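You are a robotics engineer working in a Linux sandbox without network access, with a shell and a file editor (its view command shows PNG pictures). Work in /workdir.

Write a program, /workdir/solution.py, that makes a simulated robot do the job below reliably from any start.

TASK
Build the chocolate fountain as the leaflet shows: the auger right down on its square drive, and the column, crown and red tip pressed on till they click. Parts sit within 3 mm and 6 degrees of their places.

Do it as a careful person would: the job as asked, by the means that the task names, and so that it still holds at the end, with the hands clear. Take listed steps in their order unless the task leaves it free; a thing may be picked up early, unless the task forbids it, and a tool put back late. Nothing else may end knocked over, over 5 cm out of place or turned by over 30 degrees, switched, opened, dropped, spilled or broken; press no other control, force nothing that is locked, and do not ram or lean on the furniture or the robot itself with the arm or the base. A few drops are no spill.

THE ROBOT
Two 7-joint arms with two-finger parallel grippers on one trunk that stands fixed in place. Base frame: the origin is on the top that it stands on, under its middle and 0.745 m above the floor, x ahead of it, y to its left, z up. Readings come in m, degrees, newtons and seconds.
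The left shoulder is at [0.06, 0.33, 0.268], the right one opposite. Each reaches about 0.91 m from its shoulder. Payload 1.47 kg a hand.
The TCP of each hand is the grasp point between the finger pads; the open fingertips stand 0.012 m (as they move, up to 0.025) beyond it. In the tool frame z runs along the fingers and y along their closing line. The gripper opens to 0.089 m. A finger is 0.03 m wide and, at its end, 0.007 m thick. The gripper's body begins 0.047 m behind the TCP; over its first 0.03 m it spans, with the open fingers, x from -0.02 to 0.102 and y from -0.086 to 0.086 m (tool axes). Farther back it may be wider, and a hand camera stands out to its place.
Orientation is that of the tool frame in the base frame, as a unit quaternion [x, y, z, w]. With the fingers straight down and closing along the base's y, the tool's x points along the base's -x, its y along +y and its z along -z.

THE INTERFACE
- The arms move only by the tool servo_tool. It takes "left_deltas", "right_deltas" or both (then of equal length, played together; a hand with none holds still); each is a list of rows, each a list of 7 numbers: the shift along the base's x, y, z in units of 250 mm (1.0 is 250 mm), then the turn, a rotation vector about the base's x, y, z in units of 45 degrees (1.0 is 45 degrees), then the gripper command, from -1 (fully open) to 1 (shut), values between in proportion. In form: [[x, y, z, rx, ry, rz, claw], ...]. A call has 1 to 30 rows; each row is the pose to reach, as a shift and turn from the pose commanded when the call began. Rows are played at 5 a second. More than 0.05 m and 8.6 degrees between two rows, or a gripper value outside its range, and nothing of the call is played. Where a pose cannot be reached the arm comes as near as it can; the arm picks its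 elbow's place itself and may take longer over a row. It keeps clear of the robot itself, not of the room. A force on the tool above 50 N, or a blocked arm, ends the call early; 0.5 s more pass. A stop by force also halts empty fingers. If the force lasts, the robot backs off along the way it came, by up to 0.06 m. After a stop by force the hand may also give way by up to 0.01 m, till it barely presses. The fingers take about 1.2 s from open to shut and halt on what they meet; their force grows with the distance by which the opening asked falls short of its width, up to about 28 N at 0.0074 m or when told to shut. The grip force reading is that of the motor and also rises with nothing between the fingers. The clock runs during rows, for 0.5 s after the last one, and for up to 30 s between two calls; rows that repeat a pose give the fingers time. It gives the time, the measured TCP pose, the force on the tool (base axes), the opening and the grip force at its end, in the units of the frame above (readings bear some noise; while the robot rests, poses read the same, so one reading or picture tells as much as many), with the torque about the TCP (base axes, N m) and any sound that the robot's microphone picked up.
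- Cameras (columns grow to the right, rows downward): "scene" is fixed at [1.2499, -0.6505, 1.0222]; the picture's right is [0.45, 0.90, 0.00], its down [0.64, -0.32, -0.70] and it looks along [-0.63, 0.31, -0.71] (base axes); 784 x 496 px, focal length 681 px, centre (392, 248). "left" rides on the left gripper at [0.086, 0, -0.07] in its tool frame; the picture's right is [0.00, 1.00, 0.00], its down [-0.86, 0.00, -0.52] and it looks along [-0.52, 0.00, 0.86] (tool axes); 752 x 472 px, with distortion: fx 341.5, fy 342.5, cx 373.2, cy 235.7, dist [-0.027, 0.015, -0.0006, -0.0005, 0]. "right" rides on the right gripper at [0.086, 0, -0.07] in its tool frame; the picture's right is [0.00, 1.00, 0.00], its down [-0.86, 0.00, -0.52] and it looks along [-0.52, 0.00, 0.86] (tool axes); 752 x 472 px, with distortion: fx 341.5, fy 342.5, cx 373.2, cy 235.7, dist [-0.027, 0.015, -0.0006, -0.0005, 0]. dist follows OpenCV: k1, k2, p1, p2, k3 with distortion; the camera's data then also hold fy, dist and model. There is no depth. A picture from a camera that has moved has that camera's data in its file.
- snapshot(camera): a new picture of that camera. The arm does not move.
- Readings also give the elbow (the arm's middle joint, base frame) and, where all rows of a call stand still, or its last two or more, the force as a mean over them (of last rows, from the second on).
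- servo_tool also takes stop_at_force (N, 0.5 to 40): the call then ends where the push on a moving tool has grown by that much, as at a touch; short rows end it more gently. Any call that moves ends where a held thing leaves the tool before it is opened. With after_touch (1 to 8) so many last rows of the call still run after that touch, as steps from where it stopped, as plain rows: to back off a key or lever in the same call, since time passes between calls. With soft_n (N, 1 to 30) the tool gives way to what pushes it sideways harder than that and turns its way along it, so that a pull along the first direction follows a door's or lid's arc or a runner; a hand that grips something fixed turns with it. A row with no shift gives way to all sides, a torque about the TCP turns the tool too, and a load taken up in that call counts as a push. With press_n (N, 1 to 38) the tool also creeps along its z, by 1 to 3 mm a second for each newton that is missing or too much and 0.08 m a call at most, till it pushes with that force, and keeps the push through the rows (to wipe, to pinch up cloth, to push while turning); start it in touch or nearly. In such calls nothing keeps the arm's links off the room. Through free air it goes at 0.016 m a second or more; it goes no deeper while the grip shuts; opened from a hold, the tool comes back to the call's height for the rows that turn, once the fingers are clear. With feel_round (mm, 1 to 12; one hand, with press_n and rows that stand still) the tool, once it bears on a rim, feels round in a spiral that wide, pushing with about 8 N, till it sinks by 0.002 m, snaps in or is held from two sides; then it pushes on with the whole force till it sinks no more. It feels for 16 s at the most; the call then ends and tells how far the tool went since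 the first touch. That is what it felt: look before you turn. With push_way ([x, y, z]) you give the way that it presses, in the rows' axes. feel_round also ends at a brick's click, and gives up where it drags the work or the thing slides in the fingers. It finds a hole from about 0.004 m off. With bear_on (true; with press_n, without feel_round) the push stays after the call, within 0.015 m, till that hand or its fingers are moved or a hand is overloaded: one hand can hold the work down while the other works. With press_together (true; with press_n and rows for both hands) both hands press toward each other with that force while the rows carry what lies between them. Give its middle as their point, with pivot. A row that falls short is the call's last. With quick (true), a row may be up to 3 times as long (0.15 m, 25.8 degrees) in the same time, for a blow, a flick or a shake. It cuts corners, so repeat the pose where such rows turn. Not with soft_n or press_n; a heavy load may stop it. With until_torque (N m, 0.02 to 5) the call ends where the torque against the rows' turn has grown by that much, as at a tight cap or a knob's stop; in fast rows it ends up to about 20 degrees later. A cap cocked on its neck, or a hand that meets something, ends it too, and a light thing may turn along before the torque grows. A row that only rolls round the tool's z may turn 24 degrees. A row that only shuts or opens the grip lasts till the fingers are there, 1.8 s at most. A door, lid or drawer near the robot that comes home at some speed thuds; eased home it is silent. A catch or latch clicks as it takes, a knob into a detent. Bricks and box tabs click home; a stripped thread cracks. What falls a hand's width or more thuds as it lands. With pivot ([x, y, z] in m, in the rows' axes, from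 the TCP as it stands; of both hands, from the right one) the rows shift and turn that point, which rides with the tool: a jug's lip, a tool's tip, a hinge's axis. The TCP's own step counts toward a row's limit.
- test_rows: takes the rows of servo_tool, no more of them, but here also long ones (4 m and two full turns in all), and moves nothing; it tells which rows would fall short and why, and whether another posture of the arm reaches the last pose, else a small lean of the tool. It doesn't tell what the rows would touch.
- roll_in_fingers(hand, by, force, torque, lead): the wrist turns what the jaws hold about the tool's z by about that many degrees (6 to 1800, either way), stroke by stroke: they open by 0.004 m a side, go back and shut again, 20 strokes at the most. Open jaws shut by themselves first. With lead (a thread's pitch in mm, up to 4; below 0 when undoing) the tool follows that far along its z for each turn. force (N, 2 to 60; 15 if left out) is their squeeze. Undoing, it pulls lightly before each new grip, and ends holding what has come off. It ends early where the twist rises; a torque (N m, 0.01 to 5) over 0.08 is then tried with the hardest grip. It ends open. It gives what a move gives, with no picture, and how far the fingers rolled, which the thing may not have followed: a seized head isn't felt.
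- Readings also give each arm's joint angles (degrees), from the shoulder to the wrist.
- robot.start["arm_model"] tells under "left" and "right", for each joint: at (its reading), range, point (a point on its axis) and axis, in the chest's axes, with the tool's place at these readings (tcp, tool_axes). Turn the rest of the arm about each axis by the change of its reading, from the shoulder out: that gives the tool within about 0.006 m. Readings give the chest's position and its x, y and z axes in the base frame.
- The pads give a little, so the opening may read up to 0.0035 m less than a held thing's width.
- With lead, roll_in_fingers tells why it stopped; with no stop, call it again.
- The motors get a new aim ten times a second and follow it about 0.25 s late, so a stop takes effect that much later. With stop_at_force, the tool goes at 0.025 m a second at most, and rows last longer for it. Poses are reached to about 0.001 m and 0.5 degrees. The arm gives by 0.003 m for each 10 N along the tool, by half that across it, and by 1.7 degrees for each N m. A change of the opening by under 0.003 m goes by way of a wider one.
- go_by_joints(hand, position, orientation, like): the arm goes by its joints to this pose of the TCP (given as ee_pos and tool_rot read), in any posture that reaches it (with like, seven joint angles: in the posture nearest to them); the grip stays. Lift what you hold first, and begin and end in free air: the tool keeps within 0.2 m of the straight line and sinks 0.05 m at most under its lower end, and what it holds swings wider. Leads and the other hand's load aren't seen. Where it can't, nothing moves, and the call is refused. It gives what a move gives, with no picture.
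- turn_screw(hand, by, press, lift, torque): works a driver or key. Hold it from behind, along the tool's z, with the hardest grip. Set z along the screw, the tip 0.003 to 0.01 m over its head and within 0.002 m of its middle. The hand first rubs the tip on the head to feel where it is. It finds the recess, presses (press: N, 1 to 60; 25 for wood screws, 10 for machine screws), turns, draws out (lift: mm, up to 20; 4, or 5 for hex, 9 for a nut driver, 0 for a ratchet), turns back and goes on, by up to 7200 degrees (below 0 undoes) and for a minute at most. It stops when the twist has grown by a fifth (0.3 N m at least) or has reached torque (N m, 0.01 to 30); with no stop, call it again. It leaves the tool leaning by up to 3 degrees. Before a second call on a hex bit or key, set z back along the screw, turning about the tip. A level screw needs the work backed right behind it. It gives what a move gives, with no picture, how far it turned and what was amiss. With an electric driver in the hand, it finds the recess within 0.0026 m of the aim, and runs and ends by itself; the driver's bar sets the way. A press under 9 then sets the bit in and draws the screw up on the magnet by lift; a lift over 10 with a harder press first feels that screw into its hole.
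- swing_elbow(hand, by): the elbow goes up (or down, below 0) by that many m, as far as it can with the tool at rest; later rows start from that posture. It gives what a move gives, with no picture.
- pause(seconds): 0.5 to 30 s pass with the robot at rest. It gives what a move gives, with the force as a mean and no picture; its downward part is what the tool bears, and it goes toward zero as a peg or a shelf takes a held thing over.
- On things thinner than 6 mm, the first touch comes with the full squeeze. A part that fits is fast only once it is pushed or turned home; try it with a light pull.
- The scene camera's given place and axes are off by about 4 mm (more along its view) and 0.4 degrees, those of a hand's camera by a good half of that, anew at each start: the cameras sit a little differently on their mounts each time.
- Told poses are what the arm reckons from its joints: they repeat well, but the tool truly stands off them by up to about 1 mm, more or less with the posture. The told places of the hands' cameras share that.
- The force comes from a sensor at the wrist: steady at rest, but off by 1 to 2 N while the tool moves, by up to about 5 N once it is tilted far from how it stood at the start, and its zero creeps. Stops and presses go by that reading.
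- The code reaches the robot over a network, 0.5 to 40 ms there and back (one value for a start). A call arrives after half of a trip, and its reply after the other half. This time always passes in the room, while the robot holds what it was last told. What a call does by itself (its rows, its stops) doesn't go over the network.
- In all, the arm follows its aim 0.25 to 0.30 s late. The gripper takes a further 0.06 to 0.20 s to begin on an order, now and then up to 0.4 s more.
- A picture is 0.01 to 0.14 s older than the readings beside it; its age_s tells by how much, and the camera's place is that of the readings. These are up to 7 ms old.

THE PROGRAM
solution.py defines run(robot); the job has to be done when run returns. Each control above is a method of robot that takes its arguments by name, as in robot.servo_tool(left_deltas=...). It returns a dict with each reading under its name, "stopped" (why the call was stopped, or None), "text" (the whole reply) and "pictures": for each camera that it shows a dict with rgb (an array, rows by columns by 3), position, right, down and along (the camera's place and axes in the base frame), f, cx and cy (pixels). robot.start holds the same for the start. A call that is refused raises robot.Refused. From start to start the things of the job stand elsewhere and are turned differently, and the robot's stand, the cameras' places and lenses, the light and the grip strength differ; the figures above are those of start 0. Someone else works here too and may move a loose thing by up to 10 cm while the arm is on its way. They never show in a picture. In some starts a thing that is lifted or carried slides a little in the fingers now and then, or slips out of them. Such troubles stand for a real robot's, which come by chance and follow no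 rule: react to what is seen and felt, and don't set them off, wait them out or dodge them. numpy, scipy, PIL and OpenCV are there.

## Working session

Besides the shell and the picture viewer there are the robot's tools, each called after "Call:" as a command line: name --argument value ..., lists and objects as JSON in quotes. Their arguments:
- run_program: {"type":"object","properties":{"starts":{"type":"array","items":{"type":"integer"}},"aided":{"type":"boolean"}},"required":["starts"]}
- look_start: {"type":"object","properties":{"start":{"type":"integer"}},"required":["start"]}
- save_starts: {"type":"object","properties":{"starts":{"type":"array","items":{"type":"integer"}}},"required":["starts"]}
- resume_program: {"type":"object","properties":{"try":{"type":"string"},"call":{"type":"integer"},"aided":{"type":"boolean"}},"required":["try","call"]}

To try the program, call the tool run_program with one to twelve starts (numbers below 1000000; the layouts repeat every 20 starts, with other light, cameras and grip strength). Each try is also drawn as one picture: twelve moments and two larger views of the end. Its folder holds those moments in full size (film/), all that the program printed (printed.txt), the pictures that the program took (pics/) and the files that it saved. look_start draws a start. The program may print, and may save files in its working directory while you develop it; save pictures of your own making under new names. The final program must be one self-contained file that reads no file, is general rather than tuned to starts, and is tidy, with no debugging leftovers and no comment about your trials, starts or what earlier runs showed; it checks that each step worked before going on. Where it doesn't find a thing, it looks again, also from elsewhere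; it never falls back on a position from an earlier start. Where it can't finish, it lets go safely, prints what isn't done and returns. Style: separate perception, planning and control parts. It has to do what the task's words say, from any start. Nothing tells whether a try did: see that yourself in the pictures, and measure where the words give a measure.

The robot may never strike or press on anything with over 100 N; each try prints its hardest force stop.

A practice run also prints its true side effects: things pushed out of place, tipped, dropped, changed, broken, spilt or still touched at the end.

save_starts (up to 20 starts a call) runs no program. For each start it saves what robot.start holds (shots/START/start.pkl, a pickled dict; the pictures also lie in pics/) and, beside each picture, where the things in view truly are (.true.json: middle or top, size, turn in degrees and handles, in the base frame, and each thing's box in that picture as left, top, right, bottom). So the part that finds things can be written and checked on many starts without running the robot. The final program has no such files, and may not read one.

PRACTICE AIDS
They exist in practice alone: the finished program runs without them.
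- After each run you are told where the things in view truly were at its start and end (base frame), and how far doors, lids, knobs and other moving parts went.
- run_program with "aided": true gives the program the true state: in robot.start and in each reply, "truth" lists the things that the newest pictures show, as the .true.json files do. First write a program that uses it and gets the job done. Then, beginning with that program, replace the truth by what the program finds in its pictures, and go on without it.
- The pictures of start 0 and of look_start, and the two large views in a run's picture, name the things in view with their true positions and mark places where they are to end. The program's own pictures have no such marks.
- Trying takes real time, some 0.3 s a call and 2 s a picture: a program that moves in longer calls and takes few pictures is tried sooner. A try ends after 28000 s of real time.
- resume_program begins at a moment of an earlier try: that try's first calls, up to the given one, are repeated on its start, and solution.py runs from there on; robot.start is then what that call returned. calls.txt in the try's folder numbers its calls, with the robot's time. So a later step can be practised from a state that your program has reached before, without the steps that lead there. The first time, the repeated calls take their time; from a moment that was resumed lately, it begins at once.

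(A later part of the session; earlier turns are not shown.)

```bash
cd /workdir && wc -l src/*.py dev/hooks.py && cat build.sh && cat src/a_head.py
```

```text
  230 src/a_head.py
  240 src/b_perception.py
  460 src/b_perception2.py
  420 src/c_planning.py
  404 src/d_control.py
  105 dev/hooks.py
 1859 total
#!/bin/bash
cd /workdir; cat src/*.py > solution.py
if [ "$1" != final ]; then cat dev/hooks.py >> solution.py; fi
python3 -m py_compile solution.py && (python3 -m pyflakes solution.py 2>/dev/null | head); wc -l solution.py
"""Builds the chocolate fountain with the right arm and its hand camera.

Every part is a solid of revolution of known section. Perception fits these sections to the edges in the
pictures, planning picks grips and ways that clear everything, and control moves the arm and feels each
part home. Lengths are in metres (sections in mm) and angles in degrees.
"""
from dataclasses import dataclass, field, replace
from functools import cached_property, lru_cache
from typing import NamedTuple

import cv2
import numpy as np
from scipy.optimize import differential_evolution
from scipy.spatial.distance import cdist
from scipy.spatial.transform import Rotation

MM = 0.001
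UP = np.array([0.0, 0.0, 1.0])


# ======================================================================================================
# Geometry and the things of the job
# ======================================================================================================

def unit(v):
    return v / np.maximum(np.linalg.norm(v, axis=-1, keepdims=True), 1e-12)


def length(v):
    return float(np.linalg.norm(v))


def level(heading):
    """The level unit vector with this heading (or with each of many)."""
    return np.stack([np.cos(np.radians(heading)), np.sin(np.radians(heading)), 0.0 * heading], -1)


def heading_of(v):
    return np.degrees(np.arctan2(v[..., 1], v[..., 0]))


def angle_between(a, b):
    return float(np.degrees(np.arccos(np.clip(a @ b, -1, 1))))


def turn(rotation_vector):
    return Rotation.from_rotvec(rotation_vector).as_matrix()


def turn_onto(a, b):
    """The least rotation that takes direction a to direction b."""
    axis = np.cross(a, b)
    if length(axis) < 1e-9:
        axis = across(a)[0]
    return turn(unit(axis) * np.radians(angle_between(a, b)))


def across(axis):
    """Two unit vectors square to the axis (or to each of many axes) and to each other."""
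    other = np.where(np.abs(axis[..., :1]) < 0.8, [1.0, 0.0, 0.0], [0.0, 1.0, 0.0])
    second = unit(np.cross(axis, other))
    return np.cross(second, axis), second


FINGERS_DOWN = np.diag([-1.0, 1.0, -1.0])


def attitude(heading, pitch, roll=0.0):
    """Tool axes: the camera looks along the heading, and the fingers lean that way by the pitch."""
    return Rotation.from_euler('ZYX', [heading, -pitch, roll], degrees=True).as_matrix() @ FINGERS_DOWN


def attitude_angles(axes):
    return Rotation.from_matrix(axes @ FINGERS_DOWN).as_euler('ZYX', degrees=True) * [1, -1, 1]


@dataclass(frozen=True)
class Pose:
    """A place and axes (as columns) of the tool."""
    at: np.ndarray
    axes: np.ndarray

    def shifted(self, by):
        return Pose(self.at + by, self.axes)

    def turned(self, rotation, about):
        return Pose(about + rotation @ (self.at - about), rotation @ self.axes)

    def outward(self, points):
        return self.at + points @ self.axes.T

    def inward(self, points):
        return (points - self.at) @ self.axes


class Shape:
    """A solid of revolution.

    section: (radius, height) corners, up the outside and in over the top.
    creases: the corners that show as edges even within the outline; top: the corners that always show from above.
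    proof: the least support by the pictures at which such a thing is taken to be there.
    """

    def __init__(self, name, colour, section, creases, top, proof=0.4):
        self.name, self.colour, self.proof = name, colour, proof
        self.section = np.array(section, float) * MM
        self.creases = creases
        self.top = self.section[list(top)]
        self.radius, self.height = self.section.max(0)
        self.sides = np.roll(self.section, -1, 0) - self.section
        self.normals = unit(self.sides)[:, ::-1] * [1, -1]
        self.foot_radius = self.section[self.section[:, 1] < 2 * MM, 0].max()


def tier(name, rim, bend, creases=(2, 4, 5, 6)):
    section = [(15.4, 0), (rim - 1.5, 0), (rim, 0.8), bend, (21, 13.8), (21, 26), (15.4, 26)]
    return Shape(name, 'steel', section, creases, top=(2, 5, 6))


BASE = Shape('base', 'steel', [(0, 0), (72, 0), (72, 50), (91, 80), (91.1, 83), (85.1, 83), (59, 53.7), (0, 53.7)],
             creases=(4, 5, 6), top=(4, 5))
COLUMN = Shape('column', 'steel', [(13.2, 0), (15, 0), (15, 160.3), (13.9, 162), (13.4, 162)], creases=(0, 1, 4), top=(2, 4))
AUGER = Shape('auger', 'white', [(0, 0), (9.7, 0), (9.7, 13.8), (6, 13.8), (6, 168), (4, 168), (4, 177), (3.1, 178),
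                                 (0, 178)], creases=(1, 4, 7), top=(7,), proof=0.15)
SPACER = Shape('spacer', 'brown', [(16.6, 0), (21, 0), (21, 18), (16.3, 18), (15.5, 17), (15.5, 1)],
               creases=(0, 1, 2, 3), top=(2, 3))
LARGE_TIER = tier('large tier', 60, (44, 8.6))
MEDIUM_TIER = tier('medium tier', 48, (38, 9))
SMALL_TIER = tier('small tier', 36, (31, 10), creases=(2, 3, 4, 5, 6))
CROWN = Shape('crown', 'copper', [(15.3, 0), (20, 0), (20, 9), (28, 15.2), (28, 18), (12.6, 10.5), (12.6, 8), (15.3, 8)],
              creases=(1, 3, 4, 5), top=(4, 5))
TIP = Shape('red tip', 'red', [(4.3, 0), (9, 0), (9, 14), (6, 18.8), (0, 20), (0, 10), (4.3, 10)],
            creases=(1, 3), top=(1, 2, 3))
CUP = Shape('cup', 'steel', [(13, 0), (17, 0), (17, 45), (13, 45)], creases=(1, 2, 3), top=(2, 3), proof=0.3)
PEG = Shape('peg', 'steel', [(0, 0), (11.6, 0), (11.6, 22.6), (9.2, 25), (0, 25)], creases=(1, 3), top=(1, 2, 3))


@dataclass(frozen=True, eq=False)
class Thing:
    """A shape somewhere: the middle of its foot, its axis, and how well the pictures bear that out."""
    shape: Shape
    foot: np.ndarray
    axis: np.ndarray = field(default_factory=UP.copy)
    support: float = 0.0

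    def point(self, height):
        return self.foot + height * self.axis

    @property
    def middle(self):
        return self.point(self.shape.height / 2)

    @property
    def tilt(self):
        return angle_between(self.axis, UP)

    def upturned(self):
        return replace(self, foot=self.point(self.shape.height), axis=-self.axis)

    def shifted(self, by):
        return replace(self, foot=self.foot + by)

    def turned(self, rotation, about):
        return replace(self, foot=about + rotation @ (self.foot - about), axis=rotation @ self.axis)

    def inward(self, pose):
        return replace(self, foot=pose.inward(self.foot), axis=self.axis @ pose.axes)

    def outward(self, pose):
        return replace(self, foot=pose.outward(self.foot), axis=pose.axes @ self.axis)


def along_outline(corners, spacing):
    """Points round a closed outline."""
    corners = np.array(corners, float)
    return np.vstack([np.linspace(a, b, int(length(b - a) / spacing) + 1, endpoint=False)
                      for a, b in zip(corners, np.roll(corners, -1, 0))])


def skin_points(thing, spacing=12 * MM, round_about=16):
    """Points on a thing's outside."""
    angles, (r, z) = np.linspace(0, 2 * np.pi, round_about, endpoint=False), along_outline(thing.shape.section, spacing).T
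    local = np.dstack([np.outer(np.cos(angles), r), np.outer(np.sin(angles), r), np.tile(z, (round_about, 1))])
    return thing.foot + local.reshape(-1, 3) @ np.array([*across(thing.axis), thing.axis])


FAR = 0.10


@lru_cache(maxsize=None)
def distance_table(shape):
    """Distances from the shape (below 0 within) by radius and height, in half millimetres. The auger's flight counts."""
    section = np.array([(0, 0), (11.5, 0), (11.5, 147), (6, 147), (6, 178), (0, 178)]) * MM if shape is AUGER \
        else shape.section
    solid = np.zeros(np.int32((section.max(0) + [FAR, 2 * FAR]) * 2000), np.uint8)
    cv2.fillPoly(solid, [np.int32(np.round((section + [0, FAR]) * 2000))[:, ::-1]], 1)
    return (cv2.distanceTransform(1 - solid, cv2.DIST_L2, 5) - cv2.distanceTransform(solid, cv2.DIST_L2, 5)) / 2000


def distance_from(things, points):
    """From each point to the nearest of the things, up to FAR."""
    nearest, box = np.full(points.shape[:-1], FAR), (points.reshape(-1, 3).min(0), points.reshape(-1, 3).max(0))
    for thing in things:
        if length(thing.middle - thing.middle.clip(*box)) < np.hypot(thing.shape.radius, thing.shape.height / 2) + FAR:
            table, local = distance_table(thing.shape), points - thing.foot
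            z = local @ thing.axis
            r = np.sqrt(np.maximum(np.einsum('...i,...i', local, local) - z ** 2, 0))
            nearest = np.minimum(nearest, table[np.minimum(r * 2000 + 0.5, table.shape[0] - 1).astype(int),
                                                np.clip((z + FAR) * 2000 + 0.5, 0, table.shape[1] - 1).astype(int)])
    return nearest


OPEN = 0.0887
CAMERA = np.array([0.086, 0.0, -0.07])


def fingertip(opening):
    """How far the fingertips stand beyond the TCP at this opening."""
    return np.sqrt(0.055 ** 2 - (opening / 2 - 0.0089) ** 2) - 0.030


def finger_links(opening):
    """Each finger's pad and linkage, as the corners of convex bodies in the tool's frame."""
    inner, end = opening / 2, fingertip(opening)
    pad = [(inner, end), (inner + 0.007, end), (inner + 0.016, end - 0.045), (inner, end - 0.045)]
    linkage = [(inner + 0.004, end - 0.035), (inner + 0.019, end - 0.040), (inner + 0.034, end - 0.064),
               (0.055, -0.085), (0.005, -0.085), (0.005, -0.062)]
    return [np.array([(x, side * y, z) for y, z in outline for x in (-half, half)])
            for outline, half in ((pad, 0.015), (linkage, 0.018)) for side in (-1, 1)]
```

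```bash
cd /workdir && cat src/b_perception.py
```

```text
# ======================================================================================================
# Perception
# ======================================================================================================

class Mount:
    """How the hand camera truly sits against its told place: a shift and a turn in the camera's axes."""

    def __init__(self):
        self.error = np.zeros(6)


class View:
    """A picture of the hand camera, rid of distortion, with the tool's pose and opening at the time."""

    def __init__(self, picture, tool, opening, mount):
        self.tool, self.opening, self.mount = tool, opening, mount
        self.focal = np.array([picture['f'], picture.get('fy', picture['f'])])
        self.centre = np.array([picture['cx'], picture['cy']])
        self.told_at = np.array(picture['position'], float)
        self.told_axes = Rotation.from_matrix(np.array([picture[k] for k in ('right', 'down', 'along')]).T).as_matrix()
        self.size = np.array(picture['rgb'].shape[1::-1])
        lens = np.array([[self.focal[0], 0, self.centre[0]], [0, self.focal[1], self.centre[1]], [0, 0, 1]])
        maps = cv2.initUndistortRectifyMap(lens, np.array(picture.get('dist', np.zeros(5)), float), None, lens,
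                                           tuple(map(int, self.size)), cv2.CV_32FC1)
        self.rgb = cv2.remap(np.float32(picture['rgb']), *maps, cv2.INTER_CUBIC, borderMode=cv2.BORDER_REPLICATE)
        self.rgb = cv2.GaussianBlur(self.rgb.clip(0, 255), (0, 0), 0.6)
        self.tone = 30 * (self.rgb + 4) ** 0.6 / 3.5
        self.grains = {}
        self.place()
        self.fingers = np.zeros(self.rgb.shape[:2], np.uint8)
        for corners in finger_links(opening):
            hull = cv2.convexHull(np.int32(self.project(tool.outward(corners)).clip(-3000, 3000)))
            cv2.fillConvexPoly(self.fingers, hull, 1)
        self.fingers = cv2.dilate(self.fingers, np.ones((7, 7))) > 0

    def place(self):
        """Sets the camera's place and axes from what is known of its mount."""
        self.at = self.told_at + self.told_axes @ self.mount.error[:3]
        self.axes = self.told_axes @ turn(self.mount.error[3:])

    def project(self, points):
        local = (points - self.at) @ self.axes
        return local[..., :2] / np.maximum(local[..., 2:], 0.005) * self.focal + self.centre

    def index(self, pixels):
        whole = np.clip(pixels + 0.5, 0, self.size - 1).astype(np.int32)
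        return whole[..., 1], whole[..., 0]

    def shows(self, points, pixels):
        """Which points lie within the picture and not behind a finger."""
        within = ((pixels > 4) & (pixels < self.size - 5)).all(-1)
        between = np.abs((points - self.tool.at) @ self.tool.axes[:, 1]) < self.opening / 2 + 1.5 * MM
        return within & (between | ~self.fingers[self.index(pixels)])

    def agreement(self, pixels, normals, blur):
        """Near 1 where an edge with this normal passes the pixel, near -1 where one crosses it, else 0."""
        if blur not in self.grains:
            dx, dy = (cv2.Scharr(self.tone, cv2.CV_32F, *order) / 32 for order in ((1, 0), (0, 1)))
            xx, yy, xy = (cv2.GaussianBlur((a * b).sum(2), (0, 0), blur) for a, b in ((dx, dx), (dy, dy), (dx, dy)))
            self.grains[blur] = np.dstack([xx - yy, 2 * xy]) / (xx + yy + 6.0 ** 2)[..., None]
        grain = self.grains[blur][self.index(pixels)]
        x, y = normals[..., 0], normals[..., 1]
        return grain[..., 0] * (x * x - y * y) + grain[..., 1] * 2 * x * y

    def nearest_edges(self, pixels, normals, reach):
        """Along each normal: how far off the most likely edge lies (pixels), and its strength."""
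        steps = np.arange(-reach - 1, reach + 1.01, 0.5)
        tangents = normals[:, ::-1] * [1, -1]
        line = pixels[:, None] + normals[:, None] * steps[:, None]
        colours = sum(cv2.remap(self.rgb, np.float32(line + side * tangents[:, None]), None, cv2.INTER_CUBIC,
                                borderMode=cv2.BORDER_REPLICATE) for side in (-1.2, 0, 1.2)) / 3
        gain = 5 * (colours.mean((1, 2))[:, None] + 4) ** -0.4
        slope, steps = gain * np.linalg.norm(colours[:, 2:] - colours[:, :-2], axis=2), steps[2:-2]
        before, here, after = slope[:, :-2], slope[:, 1:-1], slope[:, 2:]
        merit = (here >= before) * (here >= after) * np.sqrt(here) * np.exp(-0.5 * (steps / (0.7 * reach)) ** 2)
        best = np.arange(len(pixels)), merit.argmax(1)
        fine = (before[best] - after[best]) / (before[best] - 2 * here[best] + after[best] - 1e-6)
        return steps[best[1]] + 0.25 * fine.clip(-1, 1), here[best] * (merit[best] > 0)


def hidden_by(thing, points, eye):
    """Which points the thing hides from the eye."""
    start, ray = points - thing.foot, unit(eye - points)
    z0, dz = start @ thing.axis, ray @ thing.axis
    start, ray = start - z0[:, None] * thing.axis, ray - dz[:, None] * thing.axis
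    rr, rs, ss, z0, dz = (v[:, None] for v in ((ray * ray).sum(1), (ray * start).sum(1), (start * start).sum(1), z0, dz))
    corner, side, (nr, nz) = thing.shape.section, thing.shape.sides, thing.shape.normals.T
    gap = nr * corner[:, 0] + nz * (corner[:, 1] - z0)
    a, b, c = nr ** 2 * rr - (nz * dz) ** 2, nr ** 2 * rs + gap * nz * dz, nr ** 2 * ss - gap ** 2
    root = np.sqrt(np.maximum(b * b - a * c, 0))
    way = np.stack([-b - root, -b + root]) / np.where(np.abs(a) < 1e-14, 1e-14, a)
    r = np.sqrt(np.maximum(rr * way ** 2 + 2 * rs * way + ss, 0)) - corner[:, 0]
    z = z0 + dz * way - corner[:, 1]
    along = (r * side[:, 0] + z * side[:, 1]) / (side ** 2).sum(1)
    hit = (np.abs(r * nr + z * nz) < 1e-6) & (along >= 0) & (along <= 1) & (way > 0.8 * MM)
    return hit.any((0, 2))


class Contour(NamedTuple):
    """Points on a thing's visible creases and outline, their pixels and the normals there, and their weights."""
    points: np.ndarray
    pixels: np.ndarray
    normals: np.ndarray
    weights: np.ndarray


def outline(shape, distance, height, spacing):
    """Points and tangents on the creases and the outline of a shape, for an eye this far along x and this high."""
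    points, tangents = [], []
    for k, (r, z) in enumerate(shape.section):
        angle = np.linspace(0, 2 * np.pi, int(np.clip(2 * np.pi * r / spacing, 14, 100)), endpoint=False)
        facing = np.c_[distance * np.cos(angle) - r, np.full(len(angle), height - z)] @ shape.normals[[k - 1, k]].T
        convex = shape.sides[k] @ shape.normals[k - 1] < 0
        angle = angle[(facing.max(1) > 0) if k in shape.creases else (facing.prod(1) < 0) & convex & (r > 0)]
        points.append(np.c_[r * np.cos(angle), r * np.sin(angle), np.full(len(angle), z)])
        tangents.append(np.c_[-np.sin(angle), np.cos(angle), 0 * angle])
    for (r0, z0), (r1, z1) in zip(shape.section[:-1], shape.section[1:]):
        cosine = (r0 + (r1 - r0) * (height - z0) / (z1 - z0)) / distance if z1 - z0 > 2.9 * MM else 1
        if abs(cosine) < 0.9:
            count = int(np.clip(np.hypot(r1 - r0, z1 - z0) / spacing, 2, 40))
            share = (np.arange(count)[:, None] + 1) / (count + 1)
            for sine in np.sqrt(1 - cosine ** 2) * np.array([-1, 1]):
                low, high = (np.array([(r + 1e-5) * cosine, (r + 1e-5) * sine, z]) for r, z in ((r0, z0), (r1, z1)))
                points.append(low + share * (high - low))
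                tangents.append(np.tile(unit(high - low), (count, 1)))
    return np.vstack(points), np.vstack(tangents)


def contour(thing, view, others=()):
    """The thing's contour in the view. Points that crowd together in the picture share their weight."""
    toward = view.at - thing.foot
    height = toward @ thing.axis
    first = unit(toward - height * thing.axis + 1e-9 * across(thing.axis)[0])
    axes = np.array([first, np.cross(thing.axis, first), thing.axis])
    points, tangents = outline(thing.shape, max(toward @ first, 1e-6), height,
                               4 * length(view.at - thing.middle) / view.focal[0])
    points, tangents = thing.foot + points @ axes, tangents @ axes
    seen = view.shows(points, view.project(points))
    if thing.shape is BASE:
        seen &= points[:, 2] > thing.foot[2] + 52 * MM
    sight = unit(thing.middle - view.at)
    for other in (thing, *others):
        reach = sum(np.hypot(t.shape.radius, t.shape.height / 2) for t in (thing, other))
        if seen.any() and length(np.cross(other.middle - view.at, sight)) < reach:
            seen[seen] = ~hidden_by(other, points[seen], view.at)
    points, pixels = points[seen], view.project(points[seen])
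    normals = unit(view.project(points + 1e-4 * tangents[seen]) - pixels)[:, ::-1] * [1, -1]
    return Contour(points, pixels, normals, 1 / np.exp(-cdist(pixels, pixels, 'sqeuclidean') / 7).sum(1))


def evidence(thing, view, others=()):
    """How much of the thing's contour lies on edges, and how much of it there is, by the points' weights."""
    seen = contour(thing, view, others)
    return seen.weights @ view.agreement(seen.pixels, seen.normals, 0.7), seen.weights.sum()


def support(thing, views, others=()):
    """How well the pictures bear the thing out, from about 0 to 1; too little of it in view counts as 0."""
    on_edges, whole = np.transpose([evidence(thing, view, others) for view in views])
    share = np.minimum(1, 50 / (whole + 1e-6))
    return share @ on_edges / (share @ whole + 5)


CHANCE = 0.25


def closeness(thing, view, others):
    """A sharper measure than support: counts the contour's points that lie right on an edge against the others."""
    _, pixels, normals, weights = contour(thing, view, others)
    if not len(pixels):
        return 0.0
    miss, _ = view.nearest_edges(pixels, normals, 2)
    return weights @ (view.agreement(pixels, normals, 0.7).clip(0) * np.exp(-0.5 * (miss / 0.7) ** 2) - CHANCE)


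def edge_terms(thing, view, others, reach):
    """Misses of the thing's contour in one view, their weights, and how they change with thing and camera."""
    points, pixels, normals, weights = contour(thing, view, others)
    if len(points) < 6:
        return np.zeros(0), np.zeros(0), np.zeros((0, 5)), np.zeros((0, 6))
    miss, strength = view.nearest_edges(pixels, normals, reach)
    local = (points - view.at) @ view.axes
    pull = normals * view.focal / local[:, 2:]
    pull = np.c_[pull, -(pull * local[:, :2]).sum(1) / local[:, 2]]
    world = pull @ view.axes.T
    by_thing = np.c_[world, np.cross(points - thing.middle, world) @ np.transpose(across(thing.axis))]
    by_camera = -np.c_[pull, np.cross(local, pull)]
    weight = strength ** 2 / (strength ** 2 + 6.0 ** 2) * weights * min(1, 50 / weights.sum()) / 0.6 ** 2
    return miss, weight, by_thing, by_camera


@dataclass(frozen=True)
class Belief:
    """Where a thing is thought to be: the spread of its middle along three axes, and of its tilt."""
    thing: Thing
    spread: tuple = (10 * MM, 10 * MM, 1.5 * MM)
    tilt: float = 3.0
    axes: np.ndarray = field(default_factory=lambda: np.eye(3))

    def terms(self, thing):
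        stiffness = np.zeros((5, 5))
        stiffness[:3, :3] = self.axes @ np.diag(1 / np.square(self.spread)) @ self.axes.T
        stiffness[3:, 3:] = np.eye(2) / np.radians(self.tilt) ** 2
        off = np.r_[self.thing.middle - thing.middle, across(thing.axis) @ np.cross(thing.axis, self.thing.axis)]
        return stiffness, stiffness @ off


def fit(beliefs, views, others=(), reaches=(5, 3, 2, 1.5, 1.5), start=None, mount=None, as_one=False):
    """Moves the things till their contours lie on edges, or only shifts them as one. A mount is put right as well."""
    things = list(start or [belief.thing for belief in beliefs])
    count = 5 * len(things)
    free = np.vstack([np.eye(5, 3)] * len(things) + [np.zeros((6, 3))]) if as_one else np.eye(count + 6)
    mount_stiffness = np.diag(1 / np.square([3 * MM] * 3 + [np.radians(0.3)] * 3))
    for reach in reaches:
        blocks = [(i, *edge_terms(thing, view, [*things[:i], *things[i + 1:], *others], reach))
                  for i, thing in enumerate(things) for view in views]
        miss, weight = (np.concatenate([block[k] for block in blocks]) for k in (1, 2))
        slopes = np.vstack([np.c_[np.zeros((len(a), 5 * i)), a, np.zeros((len(a), count - 5 * i - 5)), b * bool(mount)]
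                            for i, _, _, a, b in blocks])
        stiffness, pull = np.zeros((count + 6, count + 6)), np.zeros(count + 6)
        for i, (belief, thing) in enumerate(zip(beliefs, things)):
            stiffness[5 * i:5 * i + 5, 5 * i:5 * i + 5], pull[5 * i:5 * i + 5] = belief.terms(thing)
        stiffness[count:, count:] = mount_stiffness
        if mount:
            pull[count:] = -mount_stiffness @ mount.error
        step = np.zeros(count + 6)
        for scale in reach * np.array([0.6, 0.4, 0.25, 0.25]):
            weighted = slopes.T * (weight / (1 + ((miss - slopes @ step) / scale) ** 2))
            step = free @ np.linalg.solve(free.T @ (weighted @ slopes + stiffness) @ free, free.T @ (weighted @ miss + pull))
        for i, (thing, change) in enumerate(zip(things, step[:count].reshape(-1, 5))):
            axis = turn(change[3:] @ across(thing.axis)) @ thing.axis
            things[i] = Thing(thing.shape, thing.middle + change[:3] - axis * thing.shape.height / 2, axis)
        if mount:
            mount.error = mount.error + step[count:]
            for view in views:
                view.place()
    return [replace(thing, support=support(thing, views, [*things[:i], *things[i + 1:], *others]))
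            for i, thing in enumerate(things)]
```

```bash
cd /workdir && cat src/b_perception2.py
```

```text
def locate(belief, views, others=(), tries=3):
    """The best fit within the belief's spread: tries many places roughly, then fits the likeliest."""
    thing, count = belief.thing, 2500
    draws = np.random.default_rng(0).normal(size=(count, 5)) * np.linspace(0, 1.6, count)[:, None]
    shifts = (draws[:, :3] * belief.spread) @ belief.axes.T
    turns = turn(np.radians(belief.tilt) * draws[:, 3:] @ across(thing.axis))
    marks, weight = np.zeros(count), 6
    for view in views:
        points, _, normals, weights = contour(thing, view, others)
        some = slice(None, None, len(points) // 90 + 1)
        moved = (points[some] - thing.middle) @ turns.transpose(0, 2, 1) + (thing.middle + shifts)[:, None]
        marks += view.agreement(view.project(moved), normals[some], 1.5) @ weights[some]
        weight += weights[some].sum()
    marks = marks / weight - 0.005 * (draws ** 2).sum(1)
    pixel = min(length(view.at - thing.middle) / view.focal[0] for view in views)
    found = []
    for k in peaks(marks, shifts, 3 * pixel, tries):
        axis = turns[k] @ thing.axis
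        start = Thing(thing.shape, thing.middle + shifts[k] - axis * thing.shape.height / 2, axis)
        found += fit([belief], views, others, reaches=(4, 3, 2, 1.5), start=[start])
    return max(found, key=lambda other: other.support)


def peaks(marks, places, apart, count):
    """The indices of the best marks whose places lie apart."""
    marks, best = marks.copy(), []
    while len(best) < count and np.isfinite(marks).any():
        best.append(int(marks.argmax()))
        marks[np.linalg.norm(places - places[best[-1]], axis=1) < apart] = -np.inf
    return best


def colour_of(thing, views, others=()):
    """The median colour of the thing's visible faces."""
    section, axes = thing.shape.section, np.array([*across(thing.axis), thing.axis])
    angles = np.linspace(0, 2 * np.pi, 12, endpoint=False)
    points = thing.foot + np.array([(r * np.cos(a), r * np.sin(a), z) for a in angles
                                    for r, z in (section[1:] + section[:-1]) / 2]) @ axes
    colours = [np.zeros((0, 3))]
    for view in views:
        pixels = view.project(points)
        seen = view.shows(points, pixels)
        for other in (thing, *others):
            seen &= ~hidden_by(other, points, view.at)
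        colours.append(view.rgb[view.index(pixels[seen])])
    colours = np.vstack(colours)
    return np.median(colours, 0) if len(colours) else np.ones(3)


def ground_grid(low, high, step):
    x, y = np.meshgrid(np.arange(low[0], high[0], step), np.arange(low[1], high[1], step))
    return np.dstack([x, y, 0 * x])


PP = dict(N=300000)
WORKSPACE = np.array([[0.08, -0.45], [1.0, 0.07]])
CELL = 2 * MM


class Board:
    """The blue board on the table."""
    HEIGHT = 10 * MM

    def __init__(self, centre, heading, size):
        self.centre, self.half = np.r_[centre, 0.0], np.array(size) / 2
        self.axes = np.array([level(heading), level(heading + 90)])

    def beyond(self, points):
        """How far the points lie outside of the board's outline (below 0 within it), and which way is out."""
        local = (points - self.centre) @ self.axes.T
        over = np.abs(local) - self.half
        out = np.where(over.max(-1, keepdims=True) > 0, np.maximum(over, 0), over >= over.max(-1, keepdims=True))
        distance = np.linalg.norm(np.maximum(over, 0), axis=-1) + np.minimum(over.max(-1), 0)
        return distance, unit(out * np.sign(local)) @ self.axes

    def above(self, points):
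        """How far the points are from the board and the table."""
        beyond, over = self.beyond(points)[0], points[..., 2] - self.HEIGHT
        return np.minimum(np.where(beyond > 0, np.hypot(beyond, np.maximum(over, 0)), over), points[..., 2])

    def resting(self, shape, places):
        """The feet and axes with which the shape may rest at these places: flat, or leaning on the edge."""
        (beyond, out), radius, doubt = self.beyond(places), shape.foot_radius, 4 * MM
        feet = np.vstack([places[beyond < doubt] + UP * self.HEIGHT, places[beyond > radius - doubt]])
        axes = np.tile(UP, (len(feet), 1))
        if radius > 0.4 * shape.height + self.HEIGHT:
            leans = (beyond > -doubt) & (beyond < radius + doubt)
            sine = self.HEIGHT / (radius + 1.05 * beyond[leans, None].clip(0, radius))
            feet = np.vstack([feet, places[leans] + UP * radius * sine])
            axes = np.vstack([axes, out[leans] * sine + UP * np.sqrt(1 - sine ** 2)])
        return feet, axes


def scan(shape, feet, axes, views, others=(), blur=1.5):
    """For each foot and axis: how well the shape's top circles there lie on edges in the pictures."""
    angles = np.linspace(0, 2 * np.pi, 18, endpoint=False)[:, None]
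    marks, weights = np.zeros(len(feet)), np.full(len(feet), 0.5)
    alive = np.arange(len(feet))
    for done, (r, z) in enumerate(shape.top[::-1]):
        first, second = across(axes[alive])
        centres = feet[alive] + z * axes[alive]
        points = np.float32(centres[:, None] + r * (first[:, None] * np.cos(angles) + second[:, None] * np.sin(angles)))
        for view in views:
            pixels = view.project(points)
            seen = view.shows(points, pixels)
            for other in others:
                seen &= ~hidden_by(other, centres, view.at)[:, None]
            normals = unit(np.roll(pixels, 1, 1) - np.roll(pixels, -1, 1))[..., ::-1] * [1, -1]
            marks[alive] += (view.agreement(pixels, normals, blur) * seen).mean(1)
            weights[alive] += seen.mean(1)
        alive = np.argsort(-marks / weights)[:max(len(feet) // 10, 500)] if not done else alive
    return np.where(np.isin(np.arange(len(feet)), alive), marks / weights, -1.0)


def warmth_map(places, views, base):
    """How red against blue the ground looks at these places in each view; nan where it doesn't show."""
    layers = []
    for view in views:
        points = places.reshape(-1, 3)
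        pixels = view.project(points)
        red, _, blue = view.rgb[view.index(pixels)].T
        seen = view.shows(points, pixels) & ~hidden_by(base, points, view.at)
        layers.append(np.where(seen, (red - blue) / (red + blue + 10), np.nan).reshape(places.shape[:2]))
    return np.array(layers)


def find_base(views, mount):
    """Finds the bowl, and sets the camera's mount right by it."""
    feet = ground_grid(*WORKSPACE, 6 * MM).reshape(-1, 3) + UP * Board.HEIGHT
    marks = scan(BASE, feet, np.tile(UP, (len(feet), 1)), views, blur=2.5)
    belief = Belief(Thing(BASE, feet[marks.argmax()]), (20 * MM, 20 * MM, 0.3 * MM), 0.1)
    return fit([belief], views, reaches=(9, 7, 5, 3, 2, 1.5), mount=mount)[0]


class Leaflet:
    """The leaflet on its easel, given by the middle and the heading of its bottom edge."""
    WIDTH, DEPTH, HEIGHT, LEAN = 0.42, 0.2, 0.27, np.radians(26)

    def __init__(self, front, heading):
        self.front, self.axes = np.r_[front, 0.0], np.array([level(heading), level(heading + 90), UP])

    def face(self):
        """Points all over its face."""
        along, up = np.mgrid[-self.WIDTH / 2:self.WIDTH / 2:20j, -0.005:self.HEIGHT:20j].reshape(2, -1)
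        return self.front + np.c_[along, up * np.tan(self.LEAN), up] @ self.axes

    def beyond(self, points):
        along, back, up = np.moveaxis((points - self.front) @ self.axes.T, -1, 0)
        return np.max([np.abs(along) - self.WIDTH / 2, up * np.sin(self.LEAN) - back * np.cos(self.LEAN),
                       back - self.DEPTH, up - self.HEIGHT], 0)


def find_board(places, blue, base):
    """The rectangle round the blue patch on which the bowl stands."""
    from_base = np.linalg.norm(places[..., :2] - base.foot[:2], axis=2)
    mask = cv2.morphologyEx(np.uint8(blue | (from_base < BASE.radius)), cv2.MORPH_OPEN, np.ones((9, 9)))
    labels = cv2.connectedComponents(mask)[1]
    patch = places[labels == labels.flat[from_base.argmin()]]
    heading = cv2.minAreaRect(np.float32(patch[:, :2]))[2]
    axes = np.array([level(heading), level(heading + 90)])
    local, sides = patch @ axes.T, []
    for k in (0, 1):
        strip = np.round(local[:, 1 - k] / 0.01)
        ends = np.array([(local[strip == s, k].min(), local[strip == s, k].max()) for s in np.unique(strip)])
        sides.append((np.percentile(ends[:, 0], 30) - CELL, np.percentile(ends[:, 1], 70) + CELL))
    return Board((np.mean(sides, 1) @ axes)[:2], heading, np.ptp(sides, axis=1))


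def find_leaflet(places, covered, board):
    """The edge of the leaflet's width behind the board where the wood ends."""
    behind = (board.beyond(places)[0] > 0) & (places[..., 1] > board.centre[1])
    cover = np.float32(np.where(behind, covered - 0.5, 0))
    offsets, best = ground_grid((-0.24, -0.1), (0.24, 0.1), CELL), []
    for heading in range(-20, 21):
        along, back = offsets @ level(heading), offsets @ level(heading + 90)
        near = (np.abs(along) < Leaflet.WIDTH / 2 + 0.02) & (back > -0.016) & (back < 0.03)
        pattern = near * np.where((np.abs(along) < Leaflet.WIDTH / 2) & (back > 0), 1, -1)
        match = cv2.filter2D(cover, -1, np.float32(pattern), borderType=cv2.BORDER_CONSTANT)
        best.append((match.max(), heading, match.argmax()))
    _, heading, cell = max(best)
    return Leaflet(places.reshape(-1, 3)[cell, :2], heading)


def find_ground(views, base):
    """Finds the board and the leaflet by how the ground's colour lies between the board's blue and the wood."""
    places = ground_grid((0.0, -0.55), (1.15, 0.2), CELL)
    warmth = np.sort(warmth_map(places + UP * Board.HEIGHT, views, base), 0)
    usual = np.take_along_axis(warmth, np.maximum(np.isfinite(warmth).sum(0) - 1, 0)[None] // 2, 0)[0]
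    from_base = np.linalg.norm(places[..., :2] - base.foot[:2], axis=2)
    blue, wood = np.nanpercentile(usual[from_base < 0.16], 35), np.nanpercentile(usual[from_base < 0.45], 85)
    woodiness = (usual - blue) / (wood - blue)
    board = find_board(places, woodiness < 0.2, base)
    return board, find_leaflet(places, woodiness < 0.6, board)


def apart(a, b):
    """The level distance between two things' middles."""
    return length((a.middle - b.middle)[:2])


def overlap(a, b):
    return apart(a, b) < a.shape.foot_radius + b.shape.foot_radius - 5 * MM


REDNESS = {'steel': (0, 1.35), 'white': (0, 1.35), 'brown': (1.12, 9), 'copper': (1.4, 9), 'red': (2.2, 99)}


def auger_in(cup, views, others):
    return locate(Belief(Thing(AUGER, cup.foot), (1.5 * MM, 1.5 * MM, 1 * MM), 2), views, [*others, cup])


def convincing(thing, views, others=()):
    """Whether the edges and the colour are those of such a thing."""
    if thing.support < thing.shape.proof:
        return False
    if thing.shape is CUP:
        return auger_in(thing, views, others).support > AUGER.proof
    red, green, _ = colour_of(thing, views, others)
    low, high = REDNESS[thing.shape.colour]
    return low < red / max(green, 1) < high


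def resting_belief(thing, spread=10 * MM):
    if thing.shape is AUGER:
        return Belief(thing, (spread / 2, spread / 2, 0.7 * MM), 2)
    flat = thing.tilt < 4
    return Belief(thing, (spread, spread, (0.7 if flat else 2) * MM), 1 if flat else 5)


def settled(thing):
    """The thing set exactly upright on the board or the table, if it is nearly so."""
    level_under = Board.HEIGHT * (thing.foot[2] > Board.HEIGHT / 2)
    if thing.shape is AUGER or thing.tilt > 4 or abs(thing.foot[2] - level_under) > 4 * MM:
        return thing
    return replace(thing, foot=np.r_[thing.middle[:2], level_under], axis=UP)


def calibrate(things, views, mount):
    """Fits the things and the camera's mount together; the known heights of flat things fix the distances."""
    things = [settled(thing) for thing in things]
    beliefs = [Belief(thing, (5 * MM, 5 * MM, 0.2 * MM), 0.2) if thing.tilt == 0 else resting_belief(thing)
               for thing in things]
    return [settled(thing) for thing in fit(beliefs, views, reaches=(3, 2, 1.5), mount=mount)]


def centred(held):
    """A part (in the tool's frame) as the closing fingers leave it: midway between them and square to them."""
    at_pads, axis = held.point(-held.foot @ held.axis) * [1, 0, 1], unit(held.axis * [1, 0, 1])
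    return replace(held, foot=at_pads + (held.foot @ held.axis) * axis, axis=axis)


def find_in_hand(held, view, others):
    """Where a part sits between the fingers (in the tool's frame), given where it sat before.

    It counts as slid between the pads, or turned about the line through them, only if it shows clearly better so.
    """
    was, line, grip_height = held.outward(view.tool), view.tool.axes[:, 1], 10 * MM - held.foot @ held.axis
    pads, whole = was.point(grip_height), max(contour(was, view, others).weights.sum(), 20)
    sight = unit(pads - view.at)
    axes = np.array([sight, line, np.cross(sight, line)]).T
    shifts = np.mgrid[-4:4.1:1.33, -1.8:1.9:0.6, -5:5.1:0.5].reshape(3, -1).T * MM @ axes.T

    def unlikelihood(shift, angle):
        return 0.006 * (np.linalg.norm(shift, axis=-1) / MM + angle)

    def mark(seen):
        moved = unlikelihood(seen.point(grip_height) - pads, angle_between(seen.axis, was.axis))
        return closeness(seen, view, others) / whole - moved

    offers = []
    for angle in np.arange(-15, 15.1, 1.5):
        turned = was.turned(turn(np.radians(angle) * line), pads)
        points, _, normals, weights = contour(turned, view, others)
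        some = slice(None, None, len(points) // 100 + 1)
        marks = (view.agreement(view.project(points[some] + shifts[:, None]), normals[some], 1.0) - CHANCE) @ weights[some]
        marks = marks * some.step / whole - unlikelihood(shifts, abs(angle))
        offers.append((marks.max() + (angle == 0), turned.shifted(shifts[marks.argmax()])))
    starts = [thing for _, thing in sorted(offers, key=lambda offer: -offer[0])[:6]]
    slid = max((fit([Belief(start, (1 * MM,) * 3, 0.7)], [view], others, (2.5, 1.5, 1.5))[0] for start in starts), key=mark)
    as_it_was = Belief(was, (1 * MM, 1 * MM, 0.35 * MM), 0.4, np.array([np.cross(was.axis, line), line, was.axis]).T)
    same = max((fit([as_it_was], [view], others, (2.5, 1.5, 1.5), [start])[0] for start in (was, starts[0])), key=mark)
    return (slid if mark(slid) > mark(same) + 0.03 else same).inward(view.tool)


def find_fountain(parts, view, others):
    """How far the fountain's top shows away from where it was thought to be, and how well it shows.

    Lower parts count only as far as the upper ones show too little.
    """
    rigid = sorted((part for part in parts if part.shape is not AUGER), key=lambda part: -part.point(part.shape.height)[2])
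    shown = [contour(part, view, [*(other for other in parts if other is not part), *others]).weights.sum() for part in rigid]
    used = [part for part, before in zip(rigid, np.cumsum([0, *shown])) if before < 45]
    lead, spread = used[np.argmax(shown[:len(used)])], np.array([3, 3, 0.7]) * MM
    rough = locate(Belief(lead, spread, 0.1), [view], [*others, *(part for part in parts if part is not lead)])
    beliefs = [Belief(part, spread * np.sqrt(len(used)), 0.1) for part in used]
    fine = fit(beliefs, [view], [*others, *(part for part in parts if part not in used)], reaches=(2, 1.5, 1.5),
               start=[part.shifted(rough.middle - lead.middle) for part in used], as_one=True)
    return fine[0].middle - used[0].middle, rough.support


def candidates(shape, views, board, others, region, count):
    """Fits of the shape at the likeliest free places where it may rest within the region."""
    places = ground_grid(*region, 3 * MM).reshape(-1, 3)
    for other in others:
        if other.foot[2] < 0.05:
            gap = shape.foot_radius + other.shape.foot_radius - 5 * MM
            places = places[np.linalg.norm((places - other.middle)[:, :2], axis=1) > gap]
    feet, axes = board.resting(shape, places)
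    marks = scan(shape, feet, axes, views, [other for other in others if other.shape.height > 0.04])
    found = []
    for k in peaks(marks, feet, 8 * MM, count):
        found += fit([resting_belief(Thing(shape, feet[k], axes[k]))], views, others, reaches=(3, 2, 1.5))
    return found


def find_things(shapes, views, board, others, region=WORKSPACE):
    """Finds as many of these shapes as show. The surest claim their places first; the rest are sought anew."""
    found, missing = [], list(shapes)
    for _ in range(3):
        known = [*others, *found]
        offers = [thing for shape in dict.fromkeys(missing)
                  for thing in candidates(shape, views, board, known, region, 3 + 3 * missing.count(shape))]
        for thing in sorted(offers, key=lambda offer: -offer.support):
            around = [*others, *found]
            if thing.shape not in missing or thing.support < 0.25 or any(overlap(thing, other) for other in found):
                continue
            thing = max(thing, locate(resting_belief(thing, 4 * MM), views, around), key=lambda fitted: fitted.support)
            if thing.tilt < 34 and convincing(thing, views, around) and not any(overlap(thing, t) for t in found):
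                found.append(thing)
                missing.remove(thing.shape)
        if not missing or len(known) == len(others) + len(found):
            break
    return found



@lru_cache(maxsize=None)
def far_contours(shape, count=28):
    """For eyes 4 degrees apart, from below to above: as many points of the shape's contour, and their tangents."""
    thing, contours = Thing(shape, -UP * shape.height / 2), []
    for elevation in np.radians(np.linspace(-89.9, 89.9, 46)):
        eye = 0.4 * np.array([np.cos(elevation), 0, np.sin(elevation)])
        points, tangents = outline(shape, eye[0], eye[2] + shape.height / 2, 2 * MM)
        seen = np.flatnonzero(~hidden_by(thing, points + thing.foot, eye))
        points, tangents = points[seen] + thing.foot, tangents[seen]
        flat = np.cross(points, unit(eye))
        weights = np.cumsum(1 / np.exp(-cdist(flat, flat, 'sqeuclidean') / (3 * MM) ** 2).sum(1))
        some = np.searchsorted(weights, (np.arange(count) + 0.5) / count * weights[-1])
        contours.append(np.vstack([points[some], points[some] + 0.5 * MM * tangents[some]]))
    return np.float32(contours)


def free_depths(view, world):
    """For each pixel, how far the view is free of known things; 0 on their edges, the leaflet and the fingers."""
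    depths = np.full(view.fingers.shape, 9, np.float32)
    for thing in world.things:
        points = skin_points(thing, 1.5 * MM, int(4000 * thing.shape.radius))
        np.minimum.at(depths, view.index(view.project(points)), np.float32((points - view.at) @ view.axes[:, 2]))
    depths = cv2.morphologyEx(depths, cv2.MORPH_OPEN, np.ones((3, 3))) + 6 * MM
    for thing in world.things:
        for pixel in contour(thing, view, [other for other in world.things if other is not thing]).pixels:
            cv2.circle(depths, tuple(np.int32(pixel + 0.5).tolist()), 2, 0, -1)
    face = world.leaflet.face()
    face = view.project(face[(face - view.at) @ view.axes[:, 2] > 0.02])
    leaflet = np.zeros(depths.shape, np.uint8)
    if len(face):
        cv2.fillConvexPoly(leaflet, cv2.convexHull(np.int32(face)), 1)
    depths[view.fingers | (leaflet > 0) & (depths > 9)] = 0
    depths[:4] = depths[-4:] = depths[:, :4] = depths[:, -4:] = 0
    return depths


def rough_marks(shape, middles, axes, views, depths, blur):
    """For each of many middles and axes: how well the shape's contour there lies on edges that nothing else explains."""
    marks, weights = np.zeros(len(middles)), np.full(len(middles), 0.8)
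    for view, free in zip(views, depths):
        centres = view.project(middles)
        shown = np.flatnonzero(((centres > -30) & (centres < view.size + 30)).all(1))
        for some in np.array_split(shown, len(shown) // 2000 + 1):
            toward, axis = unit(view.at - middles[some]), axes[some]
            sine = (toward * axis).sum(1).clip(-1, 1)
            second = unit(np.cross(axis, toward))
            frames = np.float32(np.stack([np.cross(second, axis), second, axis], 1) @ view.axes)
            local = far_contours(shape)[np.int32(np.degrees(np.arcsin(sine)) / 4 + 23)] @ frames
            local += np.float32((middles[some] - view.at) @ view.axes)[:, None]
            pixels, further = np.split(local[..., :2] / local[..., 2:] * np.float32(view.focal) + np.float32(view.centre), 2, 1)
            seen = local[:, :pixels.shape[1], 2] < free[view.index(pixels)]
            normals = unit(further - pixels)[..., ::-1] * np.float32([1, -1])
            marks[some] += (view.agreement(pixels, normals, blur) * seen).mean(1)
            weights[some] += seen.mean(1)
    return marks / weights


def resting_heights(shape, middles, axes, world, on_things):
    """How high the shape's middle is when it is let down on the ground, or also on the things that stand there."""
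    low, cell = WORKSPACE[0] - 0.1, 4 * MM
    ground = Board.HEIGHT * (world.board.beyond(ground_grid(low, WORKSPACE[1] + 0.1, cell))[0] < 0).T

    def cells(points):
        return tuple(np.moveaxis(np.int32((points[..., :2] - low) / cell + 0.5).clip(0, np.array(ground.shape) - 1), -1, 0))

    heights = np.array([ground, ground])
    for thing in world.things:
        skin = skin_points(thing, 3 * MM, int(2500 * thing.shape.radius))
        np.maximum.at(heights[1], cells(skin), skin[:, 2] * (thing.foot[2] < 0.03))
    skin, found = skin_points(Thing(shape, -UP * shape.height / 2), 0.04, 8), []
    for some in np.array_split(np.arange(len(middles)), len(middles) // 2000 + 1):
        points = middles[some, None] + skin @ np.stack([*across(axes[some]), axes[some]], 1)
        found.append((heights[(np.int32(on_things[some, None]), *cells(points))] - points[..., 2]).max(1))
    return np.concatenate(found)


def throws(shape, world, random, count=PP['N']):
    """Random middles and axes with which a dropped shape may lie: in the open, at a thing, or up the fountain."""
    in_open, up_high = np.arange(count) < 0.4 * count, np.arange(count) > 0.92 * count
    places = np.array([thing.middle * [1, 1, 0] for thing in world.things])
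    reach = np.array([(thing.shape.radius + np.hypot(shape.radius, shape.height / 2)) * (thing.foot[2] < 0.03)
                      for thing in world.things])
    near = random.choice(len(places), count, p=reach ** 3 / (reach ** 3).sum()) * ~up_high
    out = np.where(up_high, 0.03 * random.random(count) ** 2, reach[near] * np.sqrt(random.random(count)))
    middles = places[near] + level(random.uniform(0, 360, count)) * out[:, None]
    middles[in_open, :2] = random.uniform(*WORKSPACE, (in_open.sum(), 2))
    tilts = np.pi * np.where(in_open | (random.random(count) < 0.4), random.choice([0, 0.5, 0.5, 0.5, 1], count),
                             random.random(count) ** 2)
    axes = level(random.uniform(0, 360, count)) * np.sin(tilts)[:, None] + UP * np.cos(tilts)[:, None]
    middles[:, 2] = resting_heights(shape, middles, axes, world, random.random(count) < 0.7)
    middles[up_high, 2] = random.uniform(0.06, 0.25, up_high.sum()) + shape.height / 2
    free = (distance_from(world.things, middles) > 4 * MM) & (world.leaflet.beyond(middles) > 0)
    return middles[free], axes[free]


def at_rest(thing, world, doubt):
    """Whether the thing touches the ground or another thing, and sinks into neither."""
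    skin = skin_points(thing, 4 * MM, 24)
    to_things = distance_from(world.things, skin)
    return abs(min(world.board.above(skin).min(), to_things.min())) < doubt and (to_things < 1.5 * MM).mean() < 0.5


def find_fallen(shape, views, world):
    """Seeks a shape that may lie anywhere and anyhow: the best of many random tries climb to where they fit."""
    random, depths = np.random.default_rng(len(views)), [free_depths(view, world) for view in views]
    middles, axes = throws(shape, world, random)
    marks, brood = rough_marks(shape, middles, axes, views, depths, 2.5), 14
    for keep, step, blur in ((3000, 4, 2.5), (1500, 3, 2.5), (800, 2.5, 1.5), (500, 2, 1.5), (400, 1.5, 1.5), (300, 1, 1.0)):
        best = np.argsort(-marks)[:keep]
        draws = random.normal(size=(2, keep, brood, 3)) * np.linspace(0, step * MM, brood)[:, None]
        middles = (middles[best, None] + draws[0]).reshape(-1, 3)
        axes = unit(axes[best, None] + draws[1] / max(shape.radius, shape.height / 2)).reshape(-1, 3)
        marks = rough_marks(shape, middles, axes, views, depths, blur)
        best = marks.reshape(keep, -1).argmax(1) + brood * np.arange(keep)
        middles, axes, marks = middles[best], axes[best], marks[best]
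    starts = [Thing(shape, middles[k] - axes[k] * shape.height / 2, axes[k])
              for k in peaks(marks, middles + axes * 0.01, 5 * MM, 40)]
    found = [fit([Belief(way_up, (5 * MM,) * 3, 10)], views, world.things, reaches=(4, 3, 2, 1.5))[0]
             for start in [start for start in starts if at_rest(start, world, 9 * MM)][:6]
             for way_up in (start, start.upturned())]
    if PP.get('all'): return found
    found = [thing for thing in found if at_rest(thing, world, 5 * MM) and convincing(thing, views, world.things)]
    return max(found, key=lambda thing: thing.support, default=None)
```

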